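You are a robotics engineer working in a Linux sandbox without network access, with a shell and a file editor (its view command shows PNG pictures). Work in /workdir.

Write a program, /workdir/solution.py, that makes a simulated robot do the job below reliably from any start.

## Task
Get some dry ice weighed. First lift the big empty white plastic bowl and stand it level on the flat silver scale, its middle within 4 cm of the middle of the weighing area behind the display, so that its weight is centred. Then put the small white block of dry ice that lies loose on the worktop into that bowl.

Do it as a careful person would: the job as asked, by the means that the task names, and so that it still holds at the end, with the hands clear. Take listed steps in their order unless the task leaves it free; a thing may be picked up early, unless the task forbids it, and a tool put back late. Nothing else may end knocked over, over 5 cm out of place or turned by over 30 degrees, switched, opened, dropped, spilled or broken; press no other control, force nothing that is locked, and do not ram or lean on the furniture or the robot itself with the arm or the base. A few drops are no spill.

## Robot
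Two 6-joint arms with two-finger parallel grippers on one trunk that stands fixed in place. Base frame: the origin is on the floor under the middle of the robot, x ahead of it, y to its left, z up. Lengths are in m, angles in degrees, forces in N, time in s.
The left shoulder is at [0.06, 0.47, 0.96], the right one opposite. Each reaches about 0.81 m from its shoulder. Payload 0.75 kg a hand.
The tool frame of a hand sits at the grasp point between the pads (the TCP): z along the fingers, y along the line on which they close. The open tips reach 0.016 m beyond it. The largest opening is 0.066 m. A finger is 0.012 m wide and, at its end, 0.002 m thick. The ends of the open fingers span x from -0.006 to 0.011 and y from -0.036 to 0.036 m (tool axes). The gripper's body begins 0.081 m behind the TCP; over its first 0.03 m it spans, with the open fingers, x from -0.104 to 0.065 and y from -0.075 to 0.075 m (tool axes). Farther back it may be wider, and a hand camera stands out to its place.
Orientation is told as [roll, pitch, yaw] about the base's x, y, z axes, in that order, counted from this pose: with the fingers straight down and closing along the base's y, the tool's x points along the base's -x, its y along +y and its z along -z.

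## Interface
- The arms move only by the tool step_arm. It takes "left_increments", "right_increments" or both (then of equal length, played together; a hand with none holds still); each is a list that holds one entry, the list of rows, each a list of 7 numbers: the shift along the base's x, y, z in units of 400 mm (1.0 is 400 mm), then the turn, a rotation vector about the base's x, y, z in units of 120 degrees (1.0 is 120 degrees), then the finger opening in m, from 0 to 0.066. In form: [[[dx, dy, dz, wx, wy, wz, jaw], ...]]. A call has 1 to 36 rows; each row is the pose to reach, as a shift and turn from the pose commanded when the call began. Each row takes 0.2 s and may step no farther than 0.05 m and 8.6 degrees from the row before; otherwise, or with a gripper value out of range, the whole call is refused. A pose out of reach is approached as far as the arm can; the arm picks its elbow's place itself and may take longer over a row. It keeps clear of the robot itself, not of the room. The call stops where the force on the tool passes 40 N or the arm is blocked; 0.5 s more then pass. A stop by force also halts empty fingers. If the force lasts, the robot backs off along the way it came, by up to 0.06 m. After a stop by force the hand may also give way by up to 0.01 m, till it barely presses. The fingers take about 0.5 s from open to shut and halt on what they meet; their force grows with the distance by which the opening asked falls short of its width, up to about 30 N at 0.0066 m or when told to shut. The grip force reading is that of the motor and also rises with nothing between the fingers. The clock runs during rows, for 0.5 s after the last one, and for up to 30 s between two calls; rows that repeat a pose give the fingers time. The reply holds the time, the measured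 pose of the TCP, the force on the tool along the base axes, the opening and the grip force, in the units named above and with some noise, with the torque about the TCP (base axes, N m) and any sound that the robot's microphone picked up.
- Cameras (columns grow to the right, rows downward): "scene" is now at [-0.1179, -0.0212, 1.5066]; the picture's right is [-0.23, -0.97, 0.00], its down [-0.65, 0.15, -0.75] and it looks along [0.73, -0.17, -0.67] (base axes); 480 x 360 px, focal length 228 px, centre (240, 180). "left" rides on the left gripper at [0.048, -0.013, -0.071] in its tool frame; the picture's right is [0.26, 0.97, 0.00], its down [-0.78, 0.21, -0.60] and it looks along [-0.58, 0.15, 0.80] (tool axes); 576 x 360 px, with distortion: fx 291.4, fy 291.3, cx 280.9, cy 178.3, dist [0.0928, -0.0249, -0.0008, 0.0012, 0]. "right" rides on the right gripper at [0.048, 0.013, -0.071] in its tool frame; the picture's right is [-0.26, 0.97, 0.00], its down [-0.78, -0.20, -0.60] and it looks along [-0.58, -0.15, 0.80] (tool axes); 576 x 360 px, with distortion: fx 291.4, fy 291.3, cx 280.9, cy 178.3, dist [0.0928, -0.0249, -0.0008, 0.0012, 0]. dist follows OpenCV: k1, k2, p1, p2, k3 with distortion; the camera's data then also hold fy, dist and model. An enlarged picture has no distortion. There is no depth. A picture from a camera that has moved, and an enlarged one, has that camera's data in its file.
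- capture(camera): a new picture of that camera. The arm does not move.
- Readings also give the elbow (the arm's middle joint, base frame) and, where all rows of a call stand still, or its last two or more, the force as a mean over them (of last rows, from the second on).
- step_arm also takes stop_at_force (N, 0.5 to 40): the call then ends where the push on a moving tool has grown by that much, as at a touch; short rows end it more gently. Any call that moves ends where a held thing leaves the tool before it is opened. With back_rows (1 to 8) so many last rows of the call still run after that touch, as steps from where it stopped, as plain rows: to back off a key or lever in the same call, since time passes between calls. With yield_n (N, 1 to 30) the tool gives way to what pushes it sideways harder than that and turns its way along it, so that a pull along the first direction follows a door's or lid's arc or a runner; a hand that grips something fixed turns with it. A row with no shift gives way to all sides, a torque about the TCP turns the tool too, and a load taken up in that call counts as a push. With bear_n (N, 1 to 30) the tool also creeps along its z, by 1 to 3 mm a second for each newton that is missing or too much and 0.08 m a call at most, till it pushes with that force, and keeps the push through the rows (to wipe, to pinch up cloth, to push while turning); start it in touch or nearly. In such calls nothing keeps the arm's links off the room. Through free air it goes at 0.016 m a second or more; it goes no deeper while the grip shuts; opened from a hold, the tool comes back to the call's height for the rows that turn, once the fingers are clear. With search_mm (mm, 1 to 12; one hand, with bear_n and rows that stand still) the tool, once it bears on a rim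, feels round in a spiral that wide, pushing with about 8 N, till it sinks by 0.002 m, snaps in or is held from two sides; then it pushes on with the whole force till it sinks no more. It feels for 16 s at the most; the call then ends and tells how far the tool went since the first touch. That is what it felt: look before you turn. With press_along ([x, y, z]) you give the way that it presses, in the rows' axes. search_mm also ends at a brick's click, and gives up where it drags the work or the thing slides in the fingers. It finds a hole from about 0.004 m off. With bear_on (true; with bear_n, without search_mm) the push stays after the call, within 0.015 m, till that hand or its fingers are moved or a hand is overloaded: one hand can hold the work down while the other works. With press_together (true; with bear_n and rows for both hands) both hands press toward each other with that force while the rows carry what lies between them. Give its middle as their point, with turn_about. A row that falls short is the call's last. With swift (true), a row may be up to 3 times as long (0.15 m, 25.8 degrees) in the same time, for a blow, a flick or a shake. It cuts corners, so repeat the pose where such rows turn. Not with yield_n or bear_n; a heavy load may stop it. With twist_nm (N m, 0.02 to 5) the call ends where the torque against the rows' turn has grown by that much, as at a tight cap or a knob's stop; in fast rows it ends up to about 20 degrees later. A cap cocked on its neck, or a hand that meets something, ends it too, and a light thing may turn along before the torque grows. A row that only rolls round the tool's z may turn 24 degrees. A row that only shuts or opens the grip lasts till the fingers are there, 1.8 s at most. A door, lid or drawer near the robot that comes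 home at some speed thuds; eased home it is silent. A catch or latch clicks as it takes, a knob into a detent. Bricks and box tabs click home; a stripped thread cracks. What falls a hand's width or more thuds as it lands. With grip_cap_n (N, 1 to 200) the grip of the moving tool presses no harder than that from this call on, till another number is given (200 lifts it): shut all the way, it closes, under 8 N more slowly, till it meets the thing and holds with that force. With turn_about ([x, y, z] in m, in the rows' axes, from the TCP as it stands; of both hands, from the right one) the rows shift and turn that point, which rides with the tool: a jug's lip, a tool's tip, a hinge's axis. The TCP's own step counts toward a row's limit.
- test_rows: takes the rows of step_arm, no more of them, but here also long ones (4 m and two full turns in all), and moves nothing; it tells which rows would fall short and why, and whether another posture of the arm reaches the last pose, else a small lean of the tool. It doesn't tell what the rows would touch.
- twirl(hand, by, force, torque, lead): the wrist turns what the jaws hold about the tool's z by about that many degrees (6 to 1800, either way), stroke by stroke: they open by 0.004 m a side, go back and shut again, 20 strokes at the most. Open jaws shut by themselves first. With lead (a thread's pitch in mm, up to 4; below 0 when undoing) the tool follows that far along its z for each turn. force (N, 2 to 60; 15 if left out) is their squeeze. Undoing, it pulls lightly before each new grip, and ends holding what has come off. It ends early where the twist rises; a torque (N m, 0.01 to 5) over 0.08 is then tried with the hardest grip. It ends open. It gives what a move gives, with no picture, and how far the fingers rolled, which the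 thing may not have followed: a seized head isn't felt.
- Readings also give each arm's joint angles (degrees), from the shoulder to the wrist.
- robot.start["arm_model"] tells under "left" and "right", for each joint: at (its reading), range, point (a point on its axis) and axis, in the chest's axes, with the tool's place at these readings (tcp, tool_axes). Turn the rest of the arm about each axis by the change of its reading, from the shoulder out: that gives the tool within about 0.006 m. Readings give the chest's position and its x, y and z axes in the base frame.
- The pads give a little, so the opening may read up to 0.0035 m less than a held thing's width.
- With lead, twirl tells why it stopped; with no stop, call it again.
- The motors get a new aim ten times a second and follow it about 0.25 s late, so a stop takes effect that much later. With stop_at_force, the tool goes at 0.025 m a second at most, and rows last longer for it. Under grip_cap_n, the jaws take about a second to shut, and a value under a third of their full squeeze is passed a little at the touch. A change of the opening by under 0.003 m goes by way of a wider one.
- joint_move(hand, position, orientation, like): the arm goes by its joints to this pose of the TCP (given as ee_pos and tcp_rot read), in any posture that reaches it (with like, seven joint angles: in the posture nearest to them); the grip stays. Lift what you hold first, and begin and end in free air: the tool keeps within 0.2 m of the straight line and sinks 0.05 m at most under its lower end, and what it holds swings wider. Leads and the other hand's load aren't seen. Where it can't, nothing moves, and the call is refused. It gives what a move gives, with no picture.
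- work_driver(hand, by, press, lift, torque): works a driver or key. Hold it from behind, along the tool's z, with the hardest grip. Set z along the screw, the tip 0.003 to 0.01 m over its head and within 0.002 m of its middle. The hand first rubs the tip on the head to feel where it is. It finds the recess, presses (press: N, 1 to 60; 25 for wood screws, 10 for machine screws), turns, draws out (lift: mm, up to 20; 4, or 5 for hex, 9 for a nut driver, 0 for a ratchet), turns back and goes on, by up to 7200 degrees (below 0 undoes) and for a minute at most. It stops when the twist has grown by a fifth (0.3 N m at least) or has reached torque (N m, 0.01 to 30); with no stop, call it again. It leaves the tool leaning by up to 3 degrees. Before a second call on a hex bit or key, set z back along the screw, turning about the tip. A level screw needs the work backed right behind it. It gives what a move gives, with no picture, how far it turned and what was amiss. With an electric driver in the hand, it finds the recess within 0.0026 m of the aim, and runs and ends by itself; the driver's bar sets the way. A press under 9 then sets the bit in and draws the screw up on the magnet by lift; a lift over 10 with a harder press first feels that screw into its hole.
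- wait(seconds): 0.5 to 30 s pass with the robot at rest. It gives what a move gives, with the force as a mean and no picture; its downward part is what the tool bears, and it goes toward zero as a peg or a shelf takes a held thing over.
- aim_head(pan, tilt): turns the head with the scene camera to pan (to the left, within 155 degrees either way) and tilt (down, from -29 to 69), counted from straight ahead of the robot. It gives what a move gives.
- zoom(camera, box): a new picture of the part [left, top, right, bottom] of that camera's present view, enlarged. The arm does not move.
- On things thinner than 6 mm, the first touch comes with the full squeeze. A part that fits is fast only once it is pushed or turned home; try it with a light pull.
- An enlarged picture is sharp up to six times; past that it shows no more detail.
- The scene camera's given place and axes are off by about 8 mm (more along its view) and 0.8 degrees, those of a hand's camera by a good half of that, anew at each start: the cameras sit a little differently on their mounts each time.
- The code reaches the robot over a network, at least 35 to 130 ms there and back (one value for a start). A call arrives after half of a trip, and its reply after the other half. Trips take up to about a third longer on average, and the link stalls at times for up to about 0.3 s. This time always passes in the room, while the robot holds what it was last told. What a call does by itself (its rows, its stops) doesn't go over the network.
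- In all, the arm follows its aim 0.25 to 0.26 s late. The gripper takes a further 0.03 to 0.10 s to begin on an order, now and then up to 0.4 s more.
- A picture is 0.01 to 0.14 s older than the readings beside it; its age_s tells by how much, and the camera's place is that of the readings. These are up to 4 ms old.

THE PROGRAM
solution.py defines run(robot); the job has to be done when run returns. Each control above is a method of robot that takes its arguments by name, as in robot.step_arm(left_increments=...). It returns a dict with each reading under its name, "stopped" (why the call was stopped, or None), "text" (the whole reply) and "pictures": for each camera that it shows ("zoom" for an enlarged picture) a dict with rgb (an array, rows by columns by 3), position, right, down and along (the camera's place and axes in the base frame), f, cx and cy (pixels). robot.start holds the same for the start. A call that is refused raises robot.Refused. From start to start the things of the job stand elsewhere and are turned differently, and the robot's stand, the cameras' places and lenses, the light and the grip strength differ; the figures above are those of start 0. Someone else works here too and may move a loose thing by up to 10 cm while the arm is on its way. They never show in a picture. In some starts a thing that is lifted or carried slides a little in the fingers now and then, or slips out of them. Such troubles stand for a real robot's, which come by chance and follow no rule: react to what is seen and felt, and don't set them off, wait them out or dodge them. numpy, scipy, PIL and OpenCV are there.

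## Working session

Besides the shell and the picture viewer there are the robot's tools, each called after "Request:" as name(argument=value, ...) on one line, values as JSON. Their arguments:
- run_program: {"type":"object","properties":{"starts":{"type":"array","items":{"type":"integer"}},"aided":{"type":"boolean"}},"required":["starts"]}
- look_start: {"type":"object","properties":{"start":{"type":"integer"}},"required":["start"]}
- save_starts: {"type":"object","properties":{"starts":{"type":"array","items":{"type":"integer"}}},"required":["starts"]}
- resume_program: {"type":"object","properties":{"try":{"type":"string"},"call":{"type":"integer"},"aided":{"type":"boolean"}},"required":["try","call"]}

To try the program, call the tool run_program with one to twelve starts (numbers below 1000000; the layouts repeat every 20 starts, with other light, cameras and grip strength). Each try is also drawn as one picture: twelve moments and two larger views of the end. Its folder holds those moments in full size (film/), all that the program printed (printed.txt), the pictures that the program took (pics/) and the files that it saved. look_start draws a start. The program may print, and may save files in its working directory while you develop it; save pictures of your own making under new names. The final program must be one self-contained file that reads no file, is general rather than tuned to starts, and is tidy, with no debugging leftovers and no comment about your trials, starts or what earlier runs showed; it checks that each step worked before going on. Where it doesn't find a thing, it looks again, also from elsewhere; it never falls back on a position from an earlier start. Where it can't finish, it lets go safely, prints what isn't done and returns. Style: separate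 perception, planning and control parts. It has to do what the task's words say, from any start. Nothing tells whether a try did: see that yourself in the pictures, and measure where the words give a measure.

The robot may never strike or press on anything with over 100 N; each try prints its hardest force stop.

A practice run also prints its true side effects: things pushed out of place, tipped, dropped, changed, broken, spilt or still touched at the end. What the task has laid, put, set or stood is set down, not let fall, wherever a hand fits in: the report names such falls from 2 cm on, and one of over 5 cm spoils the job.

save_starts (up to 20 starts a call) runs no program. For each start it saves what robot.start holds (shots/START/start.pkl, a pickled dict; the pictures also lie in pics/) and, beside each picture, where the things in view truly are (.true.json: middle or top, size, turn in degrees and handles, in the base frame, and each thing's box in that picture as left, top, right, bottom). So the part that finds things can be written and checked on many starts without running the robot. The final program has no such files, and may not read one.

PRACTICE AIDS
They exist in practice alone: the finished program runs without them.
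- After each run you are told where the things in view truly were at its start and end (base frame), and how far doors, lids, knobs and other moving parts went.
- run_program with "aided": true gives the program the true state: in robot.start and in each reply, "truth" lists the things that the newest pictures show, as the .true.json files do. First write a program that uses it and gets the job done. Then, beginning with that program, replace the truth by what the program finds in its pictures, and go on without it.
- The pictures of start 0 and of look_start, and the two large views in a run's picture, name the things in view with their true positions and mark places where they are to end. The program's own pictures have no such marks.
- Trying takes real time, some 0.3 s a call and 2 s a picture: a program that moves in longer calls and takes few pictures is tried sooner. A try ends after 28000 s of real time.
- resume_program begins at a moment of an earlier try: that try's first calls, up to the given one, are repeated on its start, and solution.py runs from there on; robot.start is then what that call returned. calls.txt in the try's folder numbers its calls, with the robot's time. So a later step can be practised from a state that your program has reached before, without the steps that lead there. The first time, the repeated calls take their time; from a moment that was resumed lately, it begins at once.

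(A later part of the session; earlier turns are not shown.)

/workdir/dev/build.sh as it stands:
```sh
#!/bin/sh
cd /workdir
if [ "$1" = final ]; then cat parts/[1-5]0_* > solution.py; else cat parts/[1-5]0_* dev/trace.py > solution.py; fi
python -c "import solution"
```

Request:
run_program(starts=[110,111,112,113,114,115,116,117,118,119])

```text
start 110: the program ran to its end; ended at 123 s after 104 calls; force stops 0; side effects: none; picture: runs/016_start110/film.png
truly, at the start (base frame, m): cooling bowl middle [0.508, -0.231, 0.935], turned -90.0 degrees; digital scale pan top [0.451, 0.028, 0.919], turned 0.0 degrees; dry ice lump middle [0.587, 0.101, 0.911], turned 99.0 degrees; heat dial middle [0.558, -0.234, 1.134], turned to 0.0 degrees (shut 0.0, open 270.0); digital scale middle [0.451, 0.01, 0.91], turned 0.0 degrees; digital scale tare button middle [0.506, -0.076, 0.919], slid to -0.0 (shut 0.0, open 0.002); glass stopper middle [0.604, -0.048, 1.075], turned 110.0 degrees; joint clip middle [0.608, -0.046, 1.071], turned 110.0 degrees; glass stopper middle [0.501, -0.383, 1.042], turned -102.0 degrees; left hotplate cord middle [0.519, -0.133, 0.891]; left hotplate plug middle [0.318, -0.045, 0.786], turned -90.0 degrees; round flask middle [0.603, -0.042, 0.994], turned 110.0 degrees; nitrogen valve middle [0.307, 0.46, 0.752], turned to 0.0 degrees (shut 0.0, open 180.0); side-arm flask middle [0.522, -0.407, 0.978], turned -102.0 degrees; cork ring middle [0.603, -0.04, 0.915], turned -90.0 degrees; water valve middle [0.308, 0.62, 0.752], turned to 0.0 degrees (shut 0.0, open 180.0)
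truly, at the end (base frame, m): cooling bowl middle [0.447, 0.031, 0.955], turned -46.0 degrees; digital scale pan top [0.451, 0.028, 0.919], turned 0.0 degrees; dry ice lump middle [0.458, 0.01, 0.934], turned 136.0 degrees; glass stopper middle [0.501, -0.383, 1.042], turned -102.0 degrees; joint clip middle [0.497, -0.383, 1.039], turned -102.0 degrees; glass stopper middle [0.487, -0.507, 1.004], turned -156.0 degrees; side-arm flask middle [0.522, -0.407, 0.978], turned -102.0 degrees; side-arm flask middle [0.498, -0.523, 0.947], turned -156.0 degrees; stir dial middle [0.566, -0.301, 1.134], turned to 0.0 degrees (shut 0.0, open 270.0); cork ring middle [0.469, -0.544, 0.915], turned -90.0 degrees; cork ring middle [0.493, -0.411, 0.915], turned -90.0 degrees; flask stopcock middle [0.516, -0.501, 0.937], turned to 0.0 degrees (shut 0.0, open 90.0); heat dial middle [0.558, -0.234, 1.134], turned to 0.0 degrees (shut 0.0, open 270.0); heat dial middle [0.57, -0.595, 1.08], turned to 0.0 degrees (shut 0.0, open 270.0); flask stopcock middle [0.559, -0.425, 0.948], turned to 0.0 degrees (shut 0.0, open 90.0); nitrogen valve middle [0.307, 0.46, 0.752], turned to 0.0 degrees (shut 0.0, open 180.0)
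truly, parts that move: heat dial turns from 0 (shut) to 270 (open) degrees: 0 at the start, 0 to 0 on the way, 0 at the end; digital scale tare button slides from 0 (shut) to 2 (open) mm: -0 at the start, -0 to -0 on the way, -0 at the end; nitrogen valve turns from 0 (shut) to 180 (open) degrees: 0 at the start, 0 to 0 on the way, 0 at the end; water valve turns from 0 (shut) to 180 (open) degrees: 0 at the start, 0 to 0 on the way, 0 at the end; flask stopcock turns from 0 (shut) to 90 (open) degrees: 0 at the start, 0 to 0 on the way, 0 at the end; heat dial turns from 0 (shut) to 270 (open) degrees: 0 at the start, 0 to 0 on the way, 0 at the end; heat dial turns from 0 (shut) to 270 (open) degrees: 0 at the start, 0 to 0 on the way, 0 at the end; stir dial turns from 0 (shut) to 270 (open) degrees: 0 at the start, 0 to 0 on the way, 0 at the end
Done: the bowl stands centred on the scale, with the dry ice in it.

start 111: the program ran to its end; ended at 117 s after 101 calls; force stops 0; side effects: none; picture: runs/016_start111/film.png
truly, at the start (base frame, m): cooling bowl middle [0.408, -0.081, 0.935], turned -90.0 degrees; digital scale pan top [0.351, 0.178, 0.919], turned 0.0 degrees; dry ice lump middle [0.493, 0.289, 0.911], turned -14.0 degrees; heat dial middle [0.47, -0.445, 1.08], turned to 0.0 degrees (shut 0.0, open 270.0); stir dial middle [0.468, -0.513, 1.08], turned to 0.0 degrees (shut 0.0, open 270.0); glass stopper middle [0.387, -0.357, 1.004], turned -156.0 degrees; side-arm flask middle [0.398, -0.373, 0.947], turned -156.0 degrees; digital scale middle [0.351, 0.16, 0.91], turned 0.0 degrees; glass stopper middle [0.504, 0.103, 1.075], turned 110.0 degrees; cork ring middle [0.369, -0.394, 0.915], turned -90.0 degrees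; joint clip middle [0.508, 0.104, 1.071], turned 110.0 degrees; gold jack knob middle [0.495, -0.455, 0.964], turned to -0.9 degrees (shut 0.0, open 360.0); flask stopcock middle [0.416, -0.351, 0.937], turned to 0.0 degrees (shut 0.0, open 90.0); glass stopper middle [0.401, -0.233, 1.042], turned -102.0 degrees; joint clip middle [0.397, -0.233, 1.039], turned -102.0 degrees; jack crossbar middle [0.507, -0.456, 0.964], slid to -0.0 (shut -0.2, open 0.2)
truly, at the end (base frame, m): cooling bowl middle [0.338, 0.176, 0.955], turned -86.0 degrees; digital scale pan top [0.351, 0.178, 0.919], turned 0.0 degrees; dry ice lump middle [0.35, 0.172, 0.934], turned -55.0 degrees; glass stopper middle [0.387, -0.357, 1.004], turned -156.0 degrees; heat dial middle [0.47, -0.445, 1.08], turned to 0.0 degrees (shut 0.0, open 270.0); stir dial middle [0.468, -0.513, 1.08], turned to 0.0 degrees (shut 0.0, open 270.0); side-arm flask middle [0.398, -0.373, 0.947], turned -156.0 degrees; cork ring middle [0.369, -0.394, 0.915], turned -90.0 degrees; glass stopper middle [0.401, -0.233, 1.042], turned -102.0 degrees; flask stopcock middle [0.416, -0.351, 0.937], turned to 0.0 degrees (shut 0.0, open 90.0); side-arm flask middle [0.422, -0.257, 0.978], turned -102.0 degrees; gold jack knob middle [0.495, -0.455, 0.964], turned to -0.9 degrees (shut 0.0, open 360.0); jack crossbar middle [0.507, -0.456, 0.964], slid to -0.0 (shut -0.2, open 0.2); cork ring middle [0.393, -0.26, 0.915], turned -90.0 degrees; stir dial middle [0.466, -0.151, 1.134], turned to 0.0 degrees (shut 0.0, open 270.0); red wash bottle cap middle [0.462, -0.72, 1.046], turned -132.0 degrees
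truly, parts that move: heat dial turns from 0 (shut) to 270 (open) degrees: 0 at the start, 0 to 0 on the way, 0 at the end; stir dial turns from 0 (shut) to 270 (open) degrees: 0 at the start, 0 to 0 on the way, 0 at the end; gold jack knob turns from 0 (shut) to 360 (open) degrees: -0.9 at the start, -0.9 to -0.9 on the way, -0.9 at the end; flask stopcock turns from 0 (shut) to 90 (open) degrees: 0 at the start, 0 to 0 on the way, 0 at the end; jack crossbar slides from -200 (shut) to 200 (open) mm: -0 at the start, -0 to -0 on the way, -0 at the end; gold jack platform slides from -52 (shut) to 108 (open) mm: -0 at the start, -0 to -0 on the way, -0 at the end; stir dial turns from 0 (shut) to 270 (open) degrees: 0 at the start, 0 to 0 on the way, 0 at the end; stir dial turns from 0 (shut) to 270 (open) degrees: 0 at the start, 0 to 0 on the way, 0 at the end
Done: the bowl stands centred on the scale, with the dry ice in it.

start 112: the program ran to its end; ended at 119 s after 91 calls; force stops 1, the hardest at 49 N; side effects: none; picture: runs/016_start112/film.png
truly, at the start (base frame, m): cooling bowl middle [0.408, -0.281, 0.935], turned -90.0 degrees; digital scale pan top [0.351, -0.022, 0.919], turned 0.0 degrees; dry ice lump middle [0.383, 0.112, 0.911], turned 84.0 degrees; heat dial middle [0.458, -0.284, 1.134], turned to 0.0 degrees (shut 0.0, open 270.0); stir dial middle [0.466, -0.351, 1.134], turned to 0.0 degrees (shut 0.0, open 270.0); glass stopper middle [0.401, -0.433, 1.042], turned -102.0 degrees; hotplate power switch middle [0.528, -0.204, 1.101], turned to -11.0 degrees (shut -11.0, open 11.0); left hotplate stirrer middle [0.58, -0.286, 1.124], turned -83.0 degrees; glass stopper middle [0.504, -0.097, 1.075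], turned 110.0 degrees; side-arm flask middle [0.422, -0.457, 0.978], turned -102.0 degrees; pink jack knob middle [0.556, -0.287, 0.991], turned to -0.9 degrees (shut 0.0, open 360.0); digital scale tare button middle [0.406, -0.126, 0.919], slid to -0.0 (shut 0.0, open 0.002); left hotplate cord middle [0.419, -0.183, 0.891]; jack crossbar middle [0.567, -0.286, 0.991], slid to -0.0 (shut -0.2, open 0.2); cork ring middle [0.393, -0.46, 0.915], turned -90.0 degrees; glass stopper middle [0.387, -0.557, 1.004], turned -156.0 degrees
truly, at the end (base frame, m): cooling bowl middle [0.326, -0.038, 0.955], turned -43.0 degrees; digital scale pan top [0.351, -0.022, 0.919], turned 0.0 degrees; dry ice lump middle [0.324, -0.029, 0.935], turned 77.0 degrees; glass stopper middle [0.401, -0.433, 1.042], turned -102.0 degrees; joint clip middle [0.397, -0.433, 1.039], turned -102.0 degrees; stir dial middle [0.466, -0.351, 1.134], turned to 0.0 degrees (shut 0.0, open 270.0); glass stopper middle [0.387, -0.557, 1.004], turned -156.0 degrees; side-arm flask middle [0.422, -0.457, 0.978], turned -102.0 degrees; heat dial middle [0.458, -0.284, 1.134], turned to 0.0 degrees (shut 0.0, open 270.0); side-arm flask middle [0.398, -0.573, 0.947], turned -156.0 degrees; cork ring middle [0.393, -0.46, 0.915], turned -90.0 degrees; flask stopcock middle [0.416, -0.551, 0.937], turned to 0.0 degrees (shut 0.0, open 90.0); flask stopcock middle [0.46, -0.475, 0.948], turned to 0.0 degrees (shut 0.0, open 90.0); cork ring middle [0.369, -0.594, 0.915], turned -90.0 degrees; heat dial middle [0.47, -0.645, 1.08], turned to 0.0 degrees (shut 0.0, open 270.0); hotplate power switch middle [0.551, -0.577, 1.047], turned to -11.0 degrees (shut -11.0, open 11.0)
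truly, parts that move: heat dial turns from 0 (shut) to 270 (open) degrees: 0 at the start, 0 to 0 on the way, 0 at the end; stir dial turns from 0 (shut) to 270 (open) degrees: 0 at the start, 0 to 0 on the way, 0 at the end; hotplate power switch turns from -11 (shut) to 11 (open) degrees: -11 at the start, -11 to -11 on the way, -11 at the end; pink jack knob turns from 0 (shut) to 360 (open) degrees: -0.9 at the start, -0.9 to -0.9 on the way, -0.9 at the end; digital scale tare button slides from 0 (shut) to 2 (open) mm: -0 at the start, -0 to -0 on the way, -0 at the end; jack crossbar slides from -200 (shut) to 200 (open) mm: -0 at the start, -0 to -0 on the way, -0 at the end; stir dial turns from 0 (shut) to 270 (open) degrees: 0 at the start, 0 to 0 on the way, 0 at the end; heat dial turns from 0 (shut) to 270 (open) degrees: 0 at the start, 0 to 0 on the way, 0 at the end
Looking again, since the left arm stopped: stopped in row 2 (left hand): the force on the tool passed its limit at 49 N (the readings are from after the stop); the commanded pose is now the measured one.
Done: the bowl stands centred on the scale, with the dry ice in it.

start 113: the program ran to its end; ended at 88 s after 74 calls; force stops 0; side effects: none; picture: runs/016_start113/film.png
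truly, at the start (base frame, m): cooling bowl middle [0.458, -0.231, 0.935], turned -90.0 degrees; digital scale pan top [0.401, 0.028, 0.919], turned 0.0 degrees; dry ice lump middle [0.482, 0.265, 0.911], turned -118.0 degrees; digital scale middle [0.401, 0.01, 0.91], turned 0.0 degrees; stir dial middle [0.516, -0.301, 1.134], turned to 0.0 degrees (shut 0.0, open 270.0); digital scale tare button middle [0.456, -0.076, 0.919], slid to -0.0 (shut 0.0, open 0.002); glass stopper middle [0.554, -0.048, 1.075], turned 110.0 degrees; glass stopper middle [0.451, -0.383, 1.042], turned -102.0 degrees; joint clip middle [0.558, -0.046, 1.071], turned 110.0 degrees; left hotplate cord middle [0.469, -0.133, 0.891]; round flask middle [0.553, -0.042, 0.994], turned 110.0 degrees; left hotplate plug middle [0.268, -0.045, 0.786], turned -90.0 degrees; side-arm flask middle [0.472, -0.407, 0.978], turned -102.0 degrees; left hotplate stirrer middle [0.63, -0.236, 1.124], turned -83.0 degrees; cork ring middle [0.553, -0.04, 0.915], turned -90.0 degrees; pink jack knob middle [0.606, -0.238, 0.991], turned to -0.9 degrees (shut 0.0, open 360.0)
truly, at the end (base frame, m): cooling bowl middle [0.395, 0.032, 0.955], turned -28.0 degrees; digital scale pan top [0.401, 0.028, 0.919], turned 0.0 degrees; dry ice lump middle [0.386, 0.038, 0.934], turned -140.0 degrees; glass stopper middle [0.451, -0.383, 1.042], turned -102.0 degrees; joint clip middle [0.447, -0.383, 1.039], turned -102.0 degrees; glass stopper middle [0.437, -0.507, 1.004], turned -156.0 degrees; side-arm flask middle [0.472, -0.407, 0.978], turned -102.0 degrees; side-arm flask middle [0.448, -0.523, 0.947], turned -156.0 degrees; stir dial middle [0.516, -0.301, 1.134], turned to 0.0 degrees (shut 0.0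, open 270.0); cork ring middle [0.443, -0.411, 0.915], turned -90.0 degrees; cork ring middle [0.419, -0.544, 0.915], turned -90.0 degrees; flask stopcock middle [0.466, -0.501, 0.937], turned to 0.0 degrees (shut 0.0, open 90.0); heat dial middle [0.52, -0.595, 1.08], turned to 0.0 degrees (shut 0.0, open 270.0); heat dial middle [0.508, -0.234, 1.134], turned to 0.0 degrees (shut 0.0, open 270.0); flask stopcock middle [0.509, -0.425, 0.948], turned to 0.0 degrees (shut 0.0, open 90.0); stir dial middle [0.518, -0.663, 1.08], turned to 0.0 degrees (shut 0.0, open 270.0)
truly, parts that move: stir dial turns from 0 (shut) to 270 (open) degrees: 0 at the start, 0 to 0 on the way, 0 at the end; digital scale tare button slides from 0 (shut) to 2 (open) mm: -0 at the start, -0 to -0 on the way, -0 at the end; pink jack knob turns from 0 (shut) to 360 (open) degrees: -0.9 at the start, -0.9 to -0.9 on the way, -0.9 at the end; stir dial turns from 0 (shut) to 270 (open) degrees: 0 at the start, 0 to 0 on the way, 0 at the end; flask stopcock turns from 0 (shut) to 90 (open) degrees: 0 at the start, 0 to 0 on the way, 0 at the end; stir dial turns from 0 (shut) to 270 (open) degrees: 0 at the start, 0 to 0 on the way, 0 at the end; gold jack knob turns from 0 (shut) to 360 (open) degrees: -0.9 at the start, -0.9 to -0.9 on the way, -0.9 at the end; nitrogen valve turns from 0 (shut) to 180 (open) degrees: 0 at the start, 0 to 0 on the way, 0 at the end
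Done: the bowl stands centred on the scale, with the dry ice in it.

start 114: the program ran to its end; ended at 86 s after 78 calls; force stops 0; side effects: none; picture: runs/016_start114/film.png
truly, at the start (base frame, m): cooling bowl middle [0.458, -0.231, 0.935], turned -90.0 degrees; digital scale pan top [0.401, 0.028, 0.919], turned 0.0 degrees; dry ice lump middle [0.371, 0.184, 0.911], turned -123.0 degrees; glass stopper middle [0.451, -0.383, 1.042], turned -102.0 degrees; joint clip middle [0.447, -0.383, 1.039], turned -102.0 degrees; side-arm flask middle [0.472, -0.407, 0.978], turned -102.0 degrees; glass stopper middle [0.554, -0.047, 1.075], turned 110.0 degrees; left hotplate cord middle [0.469, -0.133, 0.891]; left hotplate stirrer middle [0.63, -0.236, 1.124], turned -83.0 degrees; cork ring middle [0.443, -0.41, 0.915], turned -90.0 degrees; digital scale middle [0.401, 0.01, 0.91], turned 0.0 degrees; glass stopper middle [0.437, -0.507, 1.004], turned -156.0 degrees; pink jack knob middle [0.606, -0.237, 0.991], turned to -0.9 degrees (shut 0.0, open 360.0); round flask middle [0.553, -0.042, 0.994], turned 110.0 degrees; jack crossbar middle [0.617, -0.236, 0.991], slid to -0.0 (shut -0.2, open 0.2); cork ring middle [0.553, -0.04, 0.915], turned -90.0 degrees
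truly, at the end (base frame, m): cooling bowl middle [0.389, 0.028, 0.955], turned -30.0 degrees; digital scale pan top [0.401, 0.028, 0.919], turned 0.0 degrees; dry ice lump middle [0.385, 0.036, 0.934], turned -114.0 degrees; glass stopper middle [0.451, -0.383, 1.042], turned -102.0 degrees; joint clip middle [0.447, -0.383, 1.039], turned -102.0 degrees; glass stopper middle [0.437, -0.507, 1.004], turned -156.0 degrees; side-arm flask middle [0.472, -0.407, 0.978], turned -102.0 degrees; side-arm flask middle [0.448, -0.523, 0.947], turned -156.0 degrees; stir dial middle [0.516, -0.301, 1.134], turned to 0.0 degrees (shut 0.0, open 270.0); cork ring middle [0.443, -0.41, 0.915], turned -90.0 degrees; cork ring middle [0.419, -0.544, 0.915], turned -90.0 degrees; flask stopcock middle [0.466, -0.501, 0.937], turned to 0.0 degrees (shut 0.0, open 90.0); heat dial middle [0.52, -0.595, 1.08], turned to 0.0 degrees (shut 0.0, open 270.0); heat dial middle [0.508, -0.234, 1.134], turned to 0.0 degrees (shut 0.0, open 270.0); flask stopcock middle [0.51, -0.425, 0.948], turned to 0.0 degrees (shut 0.0, open 90.0); stir dial middle [0.518, -0.663, 1.08], turned to 0.0 degrees (shut 0.0, open 270.0)
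truly, parts that move: pink jack knob turns from 0 (shut) to 360 (open) degrees: -0.9 at the start, -0.9 to -0.9 on the way, -0.9 at the end; jack crossbar slides from -200 (shut) to 200 (open) mm: -0 at the start, -0 to -0 on the way, -0 at the end; flask stopcock turns from 0 (shut) to 90 (open) degrees: 0 at the start, 0 to 0 on the way, 0 at the end; heat dial turns from 0 (shut) to 270 (open) degrees: 0 at the start, 0 to 0 on the way, 0 at the end; stir dial turns from 0 (shut) to 270 (open) degrees: 0 at the start, 0 to 0 on the way, 0 at the end; nitrogen valve turns from 0 (shut) to 180 (open) degrees: 0 at the start, 0 to 0 on the way, 0 at the end; gold jack knob turns from 0 (shut) to 360 (open) degrees: -0.9 at the start, -0.9 to -0.9 on the way, -0.9 at the end; stir dial turns from 0 (shut) to 270 (open) degrees: 0 at the start, 0 to 0 on the way, 0 at the end
Done: the bowl stands centred on the scale, with the dry ice in it.

start 115: the program ran to its end; ended at 81 s after 66 calls; force stops 0; side effects: none; picture: runs/016_start115/film.png
truly, at the start (base frame, m): cooling bowl middle [0.408, -0.231, 0.935], turned -90.0 degrees; digital scale pan top [0.351, 0.028, 0.919], turned 0.0 degrees; dry ice lump middle [0.396, 0.238, 0.911], turned 163.0 degrees; heat dial middle [0.458, -0.234, 1.134], turned to 0.0 degrees (shut 0.0, open 270.0); hotplate power switch middle [0.528, -0.154, 1.101], turned to -11.0 degrees (shut -11.0, open 11.0); glass stopper middle [0.401, -0.383, 1.042], turned -102.0 degrees; joint clip middle [0.397, -0.383, 1.039], turned -102.0 degrees; glass stopper middle [0.504, -0.047, 1.075], turned 110.0 degrees; digital scale tare button middle [0.406, -0.076, 0.919], slid to -0.0 (shut 0.0,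 open 0.002); left hotplate stirrer middle [0.58, -0.236, 1.124], turned -83.0 degrees; left hotplate cord middle [0.419, -0.133, 0.891]; side-arm flask middle [0.422, -0.407, 0.978], turned -102.0 degrees; round flask middle [0.503, -0.042, 0.994], turned 110.0 degrees; pink jack knob middle [0.556, -0.237, 0.991], turned to -0.9 degrees (shut 0.0, open 360.0); digital scale middle [0.351, 0.01, 0.91], turned 0.0 degrees; jack crossbar middle [0.567, -0.236, 0.991], slid to -0.0 (shut -0.2, open 0.2)
truly, at the end (base frame, m): cooling bowl middle [0.338, 0.029, 0.955], turned -47.0 degrees; digital scale pan top [0.351, 0.028, 0.919], turned 0.0 degrees; dry ice lump middle [0.344, 0.028, 0.934], turned 127.0 degrees; glass stopper middle [0.401, -0.383, 1.042], turned -102.0 degrees; joint clip middle [0.397, -0.383, 1.039], turned -102.0 degrees; glass stopper middle [0.387, -0.507, 1.004], turned -156.0 degrees; stir dial middle [0.466, -0.301, 1.134], turned to 0.0 degrees (shut 0.0, open 270.0); side-arm flask middle [0.422, -0.407, 0.978], turned -102.0 degrees; side-arm flask middle [0.398, -0.523, 0.947], turned -156.0 degrees; heat dial middle [0.458, -0.234, 1.134], turned to 0.0 degrees (shut 0.0, open 270.0); heat dial middle [0.47, -0.595, 1.08], turned to 0.0 degrees (shut 0.0, open 270.0); cork ring middle [0.393, -0.41, 0.915], turned -90.0 degrees; flask stopcock middle [0.416, -0.501, 0.937], turned to 0.0 degrees (shut 0.0, open 90.0); cork ring middle [0.369, -0.544, 0.915], turned -90.0 degrees; flask stopcock middle [0.46, -0.425, 0.948], turned to 0.0 degrees (shut 0.0, open 90.0); stir dial middle [0.468, -0.663, 1.08], turned to 0.0 degrees (shut 0.0, open 270.0)
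truly, parts that move: heat dial turns from 0 (shut) to 270 (open) degrees: 0 at the start, 0 to 0 on the way, 0 at the end; hotplate power switch turns from -11 (shut) to 11 (open) degrees: -11 at the start, -11 to -11 on the way, -11 at the end; digital scale tare button slides from 0 (shut) to 2 (open) mm: -0 at the start, -0 to -0 on the way, -0 at the end; pink jack knob turns from 0 (shut) to 360 (open) degrees: -0.9 at the start, -0.9 to -0.9 on the way, -0.9 at the end; jack crossbar slides from -200 (shut) to 200 (open) mm: -0 at the start, -0 to -0 on the way, -0 at the end; heat dial turns from 0 (shut) to 270 (open) degrees: 0 at the start, 0 to 0 on the way, 0 at the end; flask stopcock turns from 0 (shut) to 90 (open) degrees: 0 at the start, 0 to 0 on the way, 0 at the end; heat dial turns from 0 (shut) to 270 (open) degrees: 0 at the start, 0 to 0 on the way, 0 at the end
Done: the bowl stands centred on the scale, with the dry ice in it.

start 116: the program ran to its end; ended at 87 s after 79 calls; force stops 0; side effects: none; picture: runs/016_start116/film.png
truly, at the start (base frame, m): cooling bowl middle [0.408, -0.281, 0.935], turned -90.0 degrees; digital scale pan top [0.351, -0.022, 0.919], turned 0.0 degrees; dry ice lump middle [0.332, 0.112, 0.911], turned -108.0 degrees; heat dial middle [0.458, -0.284, 1.134], turned to 0.0 degrees (shut 0.0, open 270.0); stir dial middle [0.466, -0.351, 1.134], turned to 0.0 degrees (shut 0.0, open 270.0); glass stopper middle [0.401, -0.433, 1.042], turned -102.0 degrees; joint clip middle [0.397, -0.433, 1.039], turned -102.0 degrees; hotplate power switch middle [0.528, -0.204, 1.101], turned to -11.0 degrees (shut -11.0, open 11.0); left hotplate stirrer middle [0.58, -0.286, 1.124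], turned -83.0 degrees; glass stopper middle [0.504, -0.097, 1.075], turned 110.0 degrees; side-arm flask middle [0.422, -0.457, 0.978], turned -102.0 degrees; pink jack knob middle [0.556, -0.287, 0.991], turned to -0.9 degrees (shut 0.0, open 360.0); digital scale tare button middle [0.406, -0.126, 0.919], slid to -0.0 (shut 0.0, open 0.002); jack crossbar middle [0.567, -0.286, 0.991], slid to -0.0 (shut -0.2, open 0.2); left hotplate cord middle [0.419, -0.183, 0.891]; cork ring middle [0.393, -0.46, 0.915], turned -90.0 degrees
truly, at the end (base frame, m): cooling bowl middle [0.342, -0.026, 0.955], turned -48.0 degrees; digital scale pan top [0.351, -0.022, 0.919], turned 0.0 degrees; dry ice lump middle [0.329, -0.044, 0.935], turned -178.0 degrees; glass stopper middle [0.401, -0.433, 1.042], turned -102.0 degrees; joint clip middle [0.397, -0.433, 1.039], turned -102.0 degrees; stir dial middle [0.466, -0.351, 1.134], turned to 0.0 degrees (shut 0.0, open 270.0); glass stopper middle [0.387, -0.557, 1.004], turned -156.0 degrees; side-arm flask middle [0.422, -0.457, 0.978], turned -102.0 degrees; heat dial middle [0.458, -0.284, 1.134], turned to 0.0 degrees (shut 0.0, open 270.0); side-arm flask middle [0.398, -0.573, 0.947], turned -156.0 degrees; cork ring middle [0.393, -0.46, 0.915], turned -90.0 degrees; flask stopcock middle [0.416, -0.551, 0.937], turned to 0.0 degrees (shut 0.0, open 90.0); flask stopcock middle [0.46, -0.475, 0.948], turned to 0.0 degrees (shut 0.0, open 90.0); cork ring middle [0.369, -0.594, 0.915], turned -90.0 degrees; heat dial middle [0.47, -0.645, 1.08], turned to 0.0 degrees (shut 0.0, open 270.0); hotplate power switch middle [0.551, -0.577, 1.047], turned to -11.0 degrees (shut -11.0, open 11.0)
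truly, parts that move: heat dial turns from 0 (shut) to 270 (open) degrees: 0 at the start, 0 to 0 on the way, 0 at the end; stir dial turns from 0 (shut) to 270 (open) degrees: 0 at the start, 0 to 0 on the way, 0 at the end; hotplate power switch turns from -11 (shut) to 11 (open) degrees: -11 at the start, -11 to -11 on the way, -11 at the end; pink jack knob turns from 0 (shut) to 360 (open) degrees: -0.9 at the start, -0.9 to -0.9 on the way, -0.9 at the end; digital scale tare button slides from 0 (shut) to 2 (open) mm: -0 at the start, -0 to -0 on the way, -0 at the end; jack crossbar slides from -200 (shut) to 200 (open) mm: -0 at the start, -0 to -0 on the way, -0 at the end; stir dial turns from 0 (shut) to 270 (open) degrees: 0 at the start, 0 to 0 on the way, 0 at the end; heat dial turns from 0 (shut) to 270 (open) degrees: 0 at the start, 0 to 0 on the way, 0 at the end
Done: the bowl stands centred on the scale, with the dry ice in it.

start 117: the program ran to its end; ended at 91 s after 71 calls; force stops 0; side effects: none; picture: runs/016_start117/film.png
truly, at the start (base frame, m): cooling bowl middle [0.458, -0.281, 0.935], turned -90.0 degrees; digital scale pan top [0.401, -0.022, 0.919], turned 0.0 degrees; dry ice lump middle [0.372, 0.263, 0.911], turned -103.0 degrees; heat dial middle [0.508, -0.284, 1.134], turned to 0.0 degrees (shut 0.0, open 270.0); stir dial middle [0.516, -0.351, 1.134], turned to 0.0 degrees (shut 0.0, open 270.0); glass stopper middle [0.554, -0.098, 1.075], turned 110.0 degrees; hotplate power switch middle [0.578, -0.205, 1.101], turned to -11.0 degrees (shut -11.0, open 11.0); joint clip middle [0.558, -0.096, 1.071], turned 110.0 degrees; digital scale tare button middle [0.456, -0.126, 0.919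], slid to -0.0 (shut 0.0, open 0.002); glass stopper middle [0.451, -0.433, 1.042], turned -102.0 degrees; digital scale middle [0.401, -0.04, 0.91], turned 0.0 degrees; joint clip middle [0.447, -0.433, 1.039], turned -102.0 degrees; left hotplate cord middle [0.469, -0.183, 0.891]; round flask middle [0.553, -0.092, 0.994], turned 110.0 degrees; left hotplate stirrer middle [0.63, -0.286, 1.124], turned -83.0 degrees; side-arm flask middle [0.472, -0.457, 0.978], turned -102.0 degrees
truly, at the end (base frame, m): cooling bowl middle [0.39, -0.021, 0.955], turned -46.0 degrees; digital scale pan top [0.401, -0.022, 0.919], turned 0.0 degrees; dry ice lump middle [0.383, -0.03, 0.934], turned 160.0 degrees; glass stopper middle [0.451, -0.433, 1.042], turned -102.0 degrees; joint clip middle [0.447, -0.433, 1.039], turned -102.0 degrees; glass stopper middle [0.437, -0.557, 1.004], turned -156.0 degrees; stir dial middle [0.516, -0.351, 1.134], turned to 0.0 degrees (shut 0.0, open 270.0); side-arm flask middle [0.472, -0.457, 0.978], turned -102.0 degrees; heat dial middle [0.508, -0.284, 1.134], turned to 0.0 degrees (shut 0.0, open 270.0); side-arm flask middle [0.448, -0.573, 0.947], turned -156.0 degrees; cork ring middle [0.443, -0.461, 0.915], turned -90.0 degrees; flask stopcock middle [0.466, -0.551, 0.937], turned to 0.0 degrees (shut 0.0, open 90.0); cork ring middle [0.419, -0.594, 0.915], turned -90.0 degrees; flask stopcock middle [0.509, -0.475, 0.948], turned to 0.0 degrees (shut 0.0, open 90.0); heat dial middle [0.52, -0.645, 1.08], turned to 0.0 degrees (shut 0.0, open 270.0); stir dial middle [0.518, -0.713, 1.08], turned to 0.0 degrees (shut 0.0, open 270.0)
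truly, parts that move: heat dial turns from 0 (shut) to 270 (open) degrees: 0 at the start, 0 to 0 on the way, 0 at the end; stir dial turns from 0 (shut) to 270 (open) degrees: 0 at the start, 0 to 0 on the way, 0 at the end; hotplate power switch turns from -11 (shut) to 11 (open) degrees: -11 at the start, -11 to -11 on the way, -11 at the end; digital scale tare button slides from 0 (shut) to 2 (open) mm: -0 at the start, -0 to -0 on the way, -0 at the end; nitrogen valve turns from 0 (shut) to 180 (open) degrees: 0 at the start, 0 to 0 on the way, 0 at the end; water valve turns from 0 (shut) to 180 (open) degrees: 0 at the start, 0 to 0 on the way, 0 at the end; gold jack knob turns from 0 (shut) to 360 (open) degrees: -0.9 at the start, -0.9 to -0.9 on the way, -0.9 at the end; heat dial turns from 0 (shut) to 270 (open) degrees: 0 at the start, 0 to 0 on the way, 0 at the end
Done: the bowl stands centred on the scale, with the dry ice in it.

start 118: the program ran to its end; ended at 91 s after 74 calls; force stops 0; side effects: none; picture: runs/016_start118/film.png
truly, at the start (base frame, m): cooling bowl middle [0.508, -0.231, 0.935], turned -90.0 degrees; digital scale pan top [0.451, 0.028, 0.919], turned 0.0 degrees; dry ice lump middle [0.498, 0.298, 0.911], turned -113.0 degrees; digital scale middle [0.451, 0.01, 0.91], turned 0.0 degrees; glass stopper middle [0.487, -0.507, 1.004], turned -156.0 degrees; stir dial middle [0.568, -0.663, 1.08], turned to 0.0 degrees (shut 0.0, open 270.0); side-arm flask middle [0.498, -0.523, 0.947], turned -156.0 degrees; heat dial middle [0.57, -0.595, 1.08], turned to 0.0 degrees (shut 0.0, open 270.0); cork ring middle [0.469, -0.544, 0.915], turned -90.0 degrees; glass stopper middle [0.604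, -0.048, 1.075], turned 110.0 degrees; joint clip middle [0.608, -0.046, 1.071], turned 110.0 degrees; red wash bottle cap middle [0.562, -0.87, 1.046], turned -132.0 degrees; flask stopcock middle [0.516, -0.501, 0.937], turned to 0.0 degrees (shut 0.0, open 90.0); left hotplate plug middle [0.318, -0.045, 0.786], turned -90.0 degrees; glass stopper middle [0.501, -0.383, 1.042], turned -102.0 degrees; round flask middle [0.603, -0.042, 0.994], turned 110.0 degrees
truly, at the end (base frame, m): cooling bowl middle [0.449, 0.035, 0.955], turned -43.0 degrees; digital scale pan top [0.451, 0.028, 0.919], turned 0.0 degrees; dry ice lump middle [0.437, 0.042, 0.934], turned -149.0 degrees; glass stopper middle [0.501, -0.383, 1.042], turned -102.0 degrees; joint clip middle [0.497, -0.383, 1.039], turned -102.0 degrees; glass stopper middle [0.487, -0.507, 1.004], turned -156.0 degrees; side-arm flask middle [0.522, -0.407, 0.978], turned -102.0 degrees; side-arm flask middle [0.498, -0.523, 0.947], turned -156.0 degrees; stir dial middle [0.566, -0.301, 1.134], turned to 0.0 degrees (shut 0.0, open 270.0); cork ring middle [0.469, -0.544, 0.915], turned -90.0 degrees; cork ring middle [0.493, -0.411, 0.915], turned -90.0 degrees; flask stopcock middle [0.516, -0.501, 0.937], turned to 0.0 degrees (shut 0.0, open 90.0); heat dial middle [0.57, -0.595, 1.08], turned to 0.0 degrees (shut 0.0, open 270.0); heat dial middle [0.558, -0.234, 1.134], turned to 0.0 degrees (shut 0.0, open 270.0); flask stopcock middle [0.559, -0.425, 0.948], turned to 0.0 degrees (shut 0.0, open 90.0); stir dial middle [0.568, -0.663, 1.08], turned to 0.0 degrees (shut 0.0, open 270.0)
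truly, parts that move: stir dial turns from 0 (shut) to 270 (open) degrees: 0 at the start, 0 to 0 on the way, 0 at the end; heat dial turns from 0 (shut) to 270 (open) degrees: 0 at the start, 0 to 0 on the way, 0 at the end; flask stopcock turns from 0 (shut) to 90 (open) degrees: 0 at the start, 0 to 0 on the way, 0 at the end; gold jack knob turns from 0 (shut) to 360 (open) degrees: -0.9 at the start, -0.9 to -0.9 on the way, -0.9 at the end; jack crossbar slides from -200 (shut) to 200 (open) mm: -0 at the start, -0 to -0 on the way, -0 at the end; stir dial turns from 0 (shut) to 270 (open) degrees: 0 at the start, 0 to 0 on the way, 0 at the end; heat dial turns from 0 (shut) to 270 (open) degrees: 0 at the start, 0 to 0 on the way, 0 at the end; heat dial turns from 0 (shut) to 270 (open) degrees: 0 at the start, 0 to 0 on the way, 0 at the end
Done: the bowl stands centred on the scale, with the dry ice in it.

start 119: the program ran to its end; ended at 87 s after 76 calls; force stops 0; side effects: none; picture: runs/016_start119/film.png
truly, at the start (base frame, m): cooling bowl middle [0.458, -0.281, 0.935], turned -90.0 degrees; digital scale pan top [0.401, -0.022, 0.919], turned 0.0 degrees; dry ice lump middle [0.45, 0.187, 0.911], turned -31.0 degrees; glass stopper middle [0.451, -0.433, 1.042], turned -102.0 degrees; joint clip middle [0.447, -0.433, 1.039], turned -102.0 degrees; glass stopper middle [0.554, -0.098, 1.075], turned 110.0 degrees; digital scale tare button middle [0.456, -0.126, 0.919], slid to -0.0 (shut 0.0, open 0.002); joint clip middle [0.558, -0.096, 1.071], turned 110.0 degrees; digital scale middle [0.401, -0.04, 0.91], turned 0.0 degrees; left hotplate cord middle [0.469, -0.183, 0.891]; round flask middle [0.553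, -0.092, 0.994], turned 110.0 degrees; side-arm flask middle [0.472, -0.457, 0.978], turned -102.0 degrees; left hotplate stirrer middle [0.63, -0.286, 1.124], turned -83.0 degrees; pink jack knob middle [0.606, -0.288, 0.991], turned to -0.9 degrees (shut 0.0, open 360.0); cork ring middle [0.443, -0.461, 0.915], turned -90.0 degrees; jack crossbar middle [0.617, -0.286, 0.991], slid to -0.0 (shut -0.2, open 0.2)
truly, at the end (base frame, m): cooling bowl middle [0.392, -0.02, 0.955], turned -43.0 degrees; digital scale pan top [0.401, -0.022, 0.919], turned 0.0 degrees; dry ice lump middle [0.39, -0.006, 0.934], turned 25.0 degrees; glass stopper middle [0.451, -0.433, 1.042], turned -102.0 degrees; joint clip middle [0.447, -0.433, 1.039], turned -102.0 degrees; glass stopper middle [0.437, -0.557, 1.004], turned -156.0 degrees; stir dial middle [0.516, -0.351, 1.134], turned to 0.0 degrees (shut 0.0, open 270.0); side-arm flask middle [0.472, -0.457, 0.978], turned -102.0 degrees; heat dial middle [0.508, -0.284, 1.134], turned to 0.0 degrees (shut 0.0, open 270.0); side-arm flask middle [0.448, -0.573, 0.947], turned -156.0 degrees; cork ring middle [0.443, -0.461, 0.915], turned -90.0 degrees; flask stopcock middle [0.466, -0.551, 0.937], turned to 0.0 degrees (shut 0.0, open 90.0); cork ring middle [0.419, -0.594, 0.915], turned -90.0 degrees; flask stopcock middle [0.509, -0.475, 0.948], turned to 0.0 degrees (shut 0.0, open 90.0); heat dial middle [0.52, -0.645, 1.08], turned to 0.0 degrees (shut 0.0, open 270.0); stir dial middle [0.518, -0.713, 1.08], turned to 0.0 degrees (shut 0.0, open 270.0)
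truly, parts that move: digital scale tare button slides from 0 (shut) to 2 (open) mm: -0 at the start, -0 to -0 on the way, -0 at the end; pink jack knob turns from 0 (shut) to 360 (open) degrees: -0.9 at the start, -0.9 to -0.9 on the way, -0.9 at the end; jack crossbar slides from -200 (shut) to 200 (open) mm: -0 at the start, -0 to -0 on the way, -0 at the end; flask stopcock turns from 0 (shut) to 90 (open) degrees: 0 at the start, 0 to 0 on the way, 0 at the end; flask stopcock turns from 0 (shut) to 90 (open) degrees: 0 at the start, 0 to 0 on the way, 0 at the end; heat dial turns from 0 (shut) to 270 (open) degrees: 0 at the start, 0 to 0 on the way, 0 at the end; nitrogen valve turns from 0 (shut) to 180 (open) degrees: 0 at the start, 0 to 0 on the way, 0 at the end; water valve turns from 0 (shut) to 180 (open) degrees: 0 at the start, 0 to 0 on the way, 0 at the end
Done: the bowl stands centred on the scale, with the dry ice in it.
```

View /workdir/runs/016_start112/film.png

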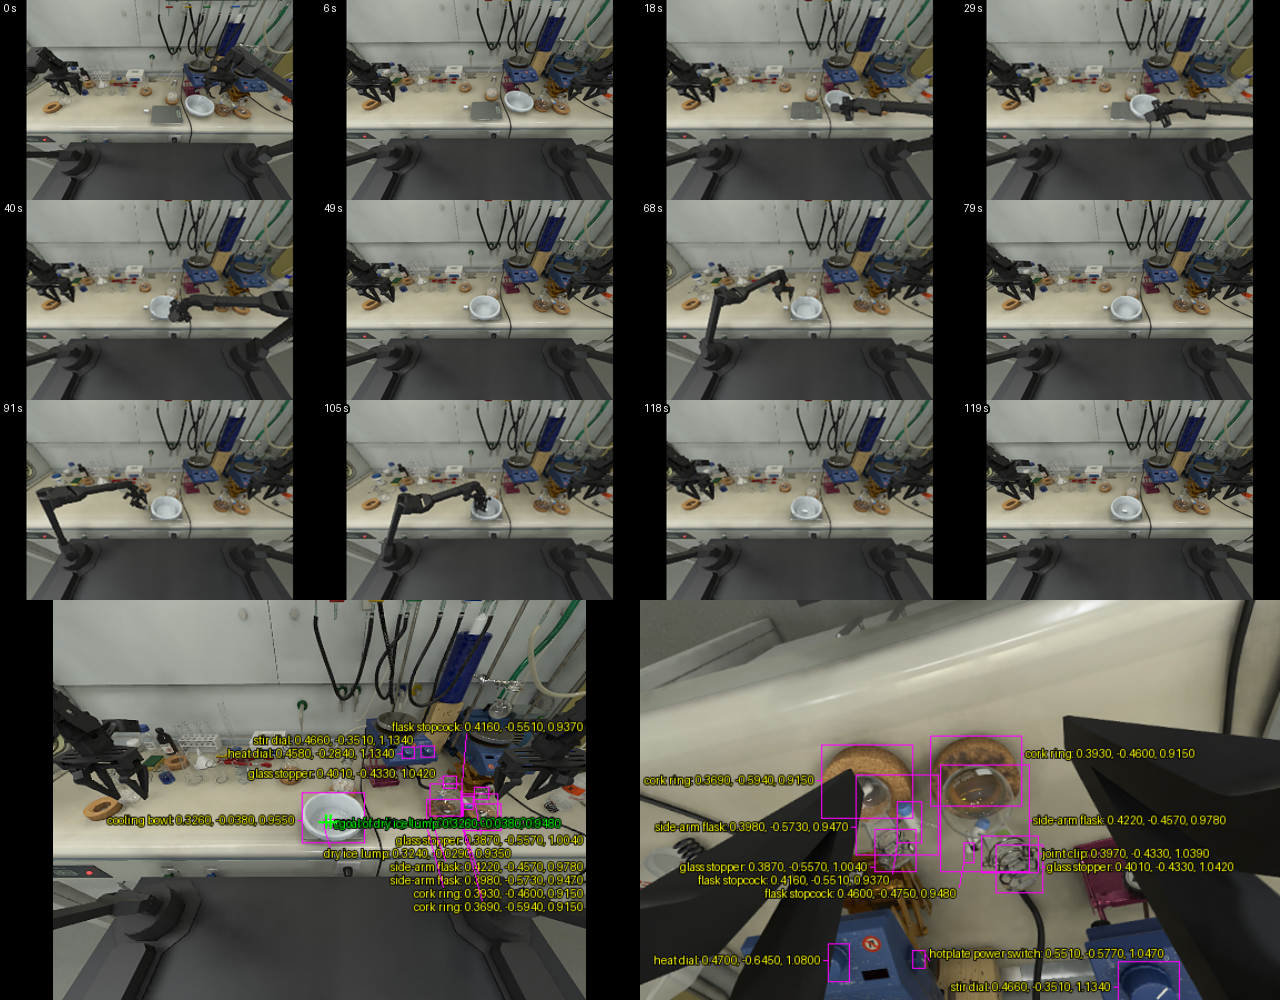

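```bash
cd /workdir && cp solution.py solution_20of20.py && cp -r parts parts_v4 && ls runs/016_start112 runs/016_start112/film | tr '\n' ' '; sed -n '40,75p' runs/016_start112/calls.txt | cut -c1-150
```

```text
runs/016_start112: calls.txt film film.png pics printed.txt solution.py  runs/016_start112/film: 00_0s.png 01_6s.png 02_18s.png 03_29s.png 04_40s.png 05_49s.png 06_68s.png 07_79s.png 08_91s.png 09_105s.png 10_118s.png 11_119s.png 40 35.0 s step_arm
41 37.3 s step_arm
42 39.6 s step_arm
43 41.8 s step_arm
44 47.5 s step_arm
45 48.6 s aim_head
46 48.8 s capture
47 49.0 s zoom
48 49.9 s zoom
49 50.4 s zoom
50 55.7 s step_arm
51 55.9 s capture
52 56.4 s zoom
53 59.3 s step_arm
54 59.5 s capture
55 62.8 s step_arm
56 63.8 s step_arm
57 65.1 s step_arm
58 66.5 s step_arm
59 68.4 s step_arm
60 76.2 s step_arm
61 77.3 s step_arm
62 78.4 s aim_head
63 78.6 s capture
64 78.8 s zoom
65 79.7 s zoom
66 80.1 s zoom
67 85.0 s step_arm
68 85.1 s capture
69 85.7 s zoom
70 88.8 s step_arm
71 88.9 s capture
72 90.8 s step_arm
73 92.0 s step_arm
74 92.9 s step_arm
75 94.3 s step_arm
```

```bash
cd /workdir && dev/build.sh
```

```text
(no output)
```

Request:
run_program(starts=[112], aided=true)

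```text
start 112: the program ran to its end; ended at 94 s after 74 calls; force stops 0; side effects: none; picture: runs/017_start112/film.png
truly, at the start (base frame, m): cooling bowl middle [0.408, -0.281, 0.935], turned -90.0 degrees; digital scale pan top [0.351, -0.022, 0.919], turned 0.0 degrees; dry ice lump middle [0.383, 0.112, 0.911], turned 84.0 degrees; heat dial middle [0.458, -0.284, 1.134], turned to 0.0 degrees (shut 0.0, open 270.0); stir dial middle [0.466, -0.351, 1.134], turned to 0.0 degrees (shut 0.0, open 270.0); glass stopper middle [0.401, -0.433, 1.042], turned -102.0 degrees; hotplate power switch middle [0.528, -0.204, 1.101], turned to -11.0 degrees (shut -11.0, open 11.0); left hotplate stirrer middle [0.58, -0.286, 1.124], turned -83.0 degrees; glass stopper middle [0.504, -0.097, 1.075], turned 110.0 degrees; side-arm flask middle [0.422, -0.457, 0.978], turned -102.0 degrees; pink jack knob middle [0.556, -0.287, 0.991], turned to -0.9 degrees (shut 0.0, open 360.0); digital scale tare button middle [0.406, -0.126, 0.919], slid to -0.0 (shut 0.0, open 0.002); left hotplate cord middle [0.419, -0.183, 0.891]; jack crossbar middle [0.567, -0.286, 0.991], slid to -0.0 (shut -0.2, open 0.2); cork ring middle [0.393, -0.46, 0.915], turned -90.0 degrees; glass stopper middle [0.387, -0.557, 1.004], turned -156.0 degrees
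truly, at the end (base frame, m): cooling bowl middle [0.331, -0.029, 0.955], turned -41.0 degrees; digital scale pan top [0.351, -0.022, 0.919], turned 0.0 degrees; dry ice lump middle [0.317, -0.025, 0.935], turned 71.0 degrees; glass stopper middle [0.401, -0.433, 1.042], turned -102.0 degrees; joint clip middle [0.397, -0.433, 1.039], turned -102.0 degrees; glass stopper middle [0.387, -0.557, 1.004], turned -156.0 degrees; stir dial middle [0.466, -0.351, 1.134], turned to 0.0 degrees (shut 0.0, open 270.0); side-arm flask middle [0.422, -0.457, 0.978], turned -102.0 degrees; heat dial middle [0.458, -0.284, 1.134], turned to 0.0 degrees (shut 0.0, open 270.0); side-arm flask middle [0.398, -0.573, 0.947], turned -156.0 degrees; cork ring middle [0.393, -0.46, 0.915], turned -90.0 degrees; flask stopcock middle [0.416, -0.551, 0.937], turned to 0.0 degrees (shut 0.0, open 90.0); flask stopcock middle [0.46, -0.475, 0.948], turned to 0.0 degrees (shut 0.0, open 90.0); cork ring middle [0.369, -0.594, 0.915], turned -90.0 degrees; heat dial middle [0.47, -0.645, 1.08], turned to 0.0 degrees (shut 0.0, open 270.0); hotplate power switch middle [0.551, -0.577, 1.047], turned to -11.0 degrees (shut -11.0, open 11.0)
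truly, parts that move: heat dial turns from 0 (shut) to 270 (open) degrees: 0 at the start, 0 to 0 on the way, 0 at the end; stir dial turns from 0 (shut) to 270 (open) degrees: 0 at the start, 0 to 0 on the way, 0 at the end; hotplate power switch turns from -11 (shut) to 11 (open) degrees: -11 at the start, -11 to -11 on the way, -11 at the end; pink jack knob turns from 0 (shut) to 360 (open) degrees: -0.9 at the start, -0.9 to -0.9 on the way, -0.9 at the end; digital scale tare button slides from 0 (shut) to 2 (open) mm: -0 at the start, -0 to -0 on the way, -0 at the end; jack crossbar slides from -200 (shut) to 200 (open) mm: -0 at the start, -0 to -0 on the way, -0 at the end; stir dial turns from 0 (shut) to 270 (open) degrees: 0 at the start, 0 to 0 on the way, 0 at the end; heat dial turns from 0 (shut) to 270 (open) degrees: 0 at the start, 0 to 0 on the way, 0 at the end
Done: the bowl stands centred on the scale, with the dry ice in it.
```

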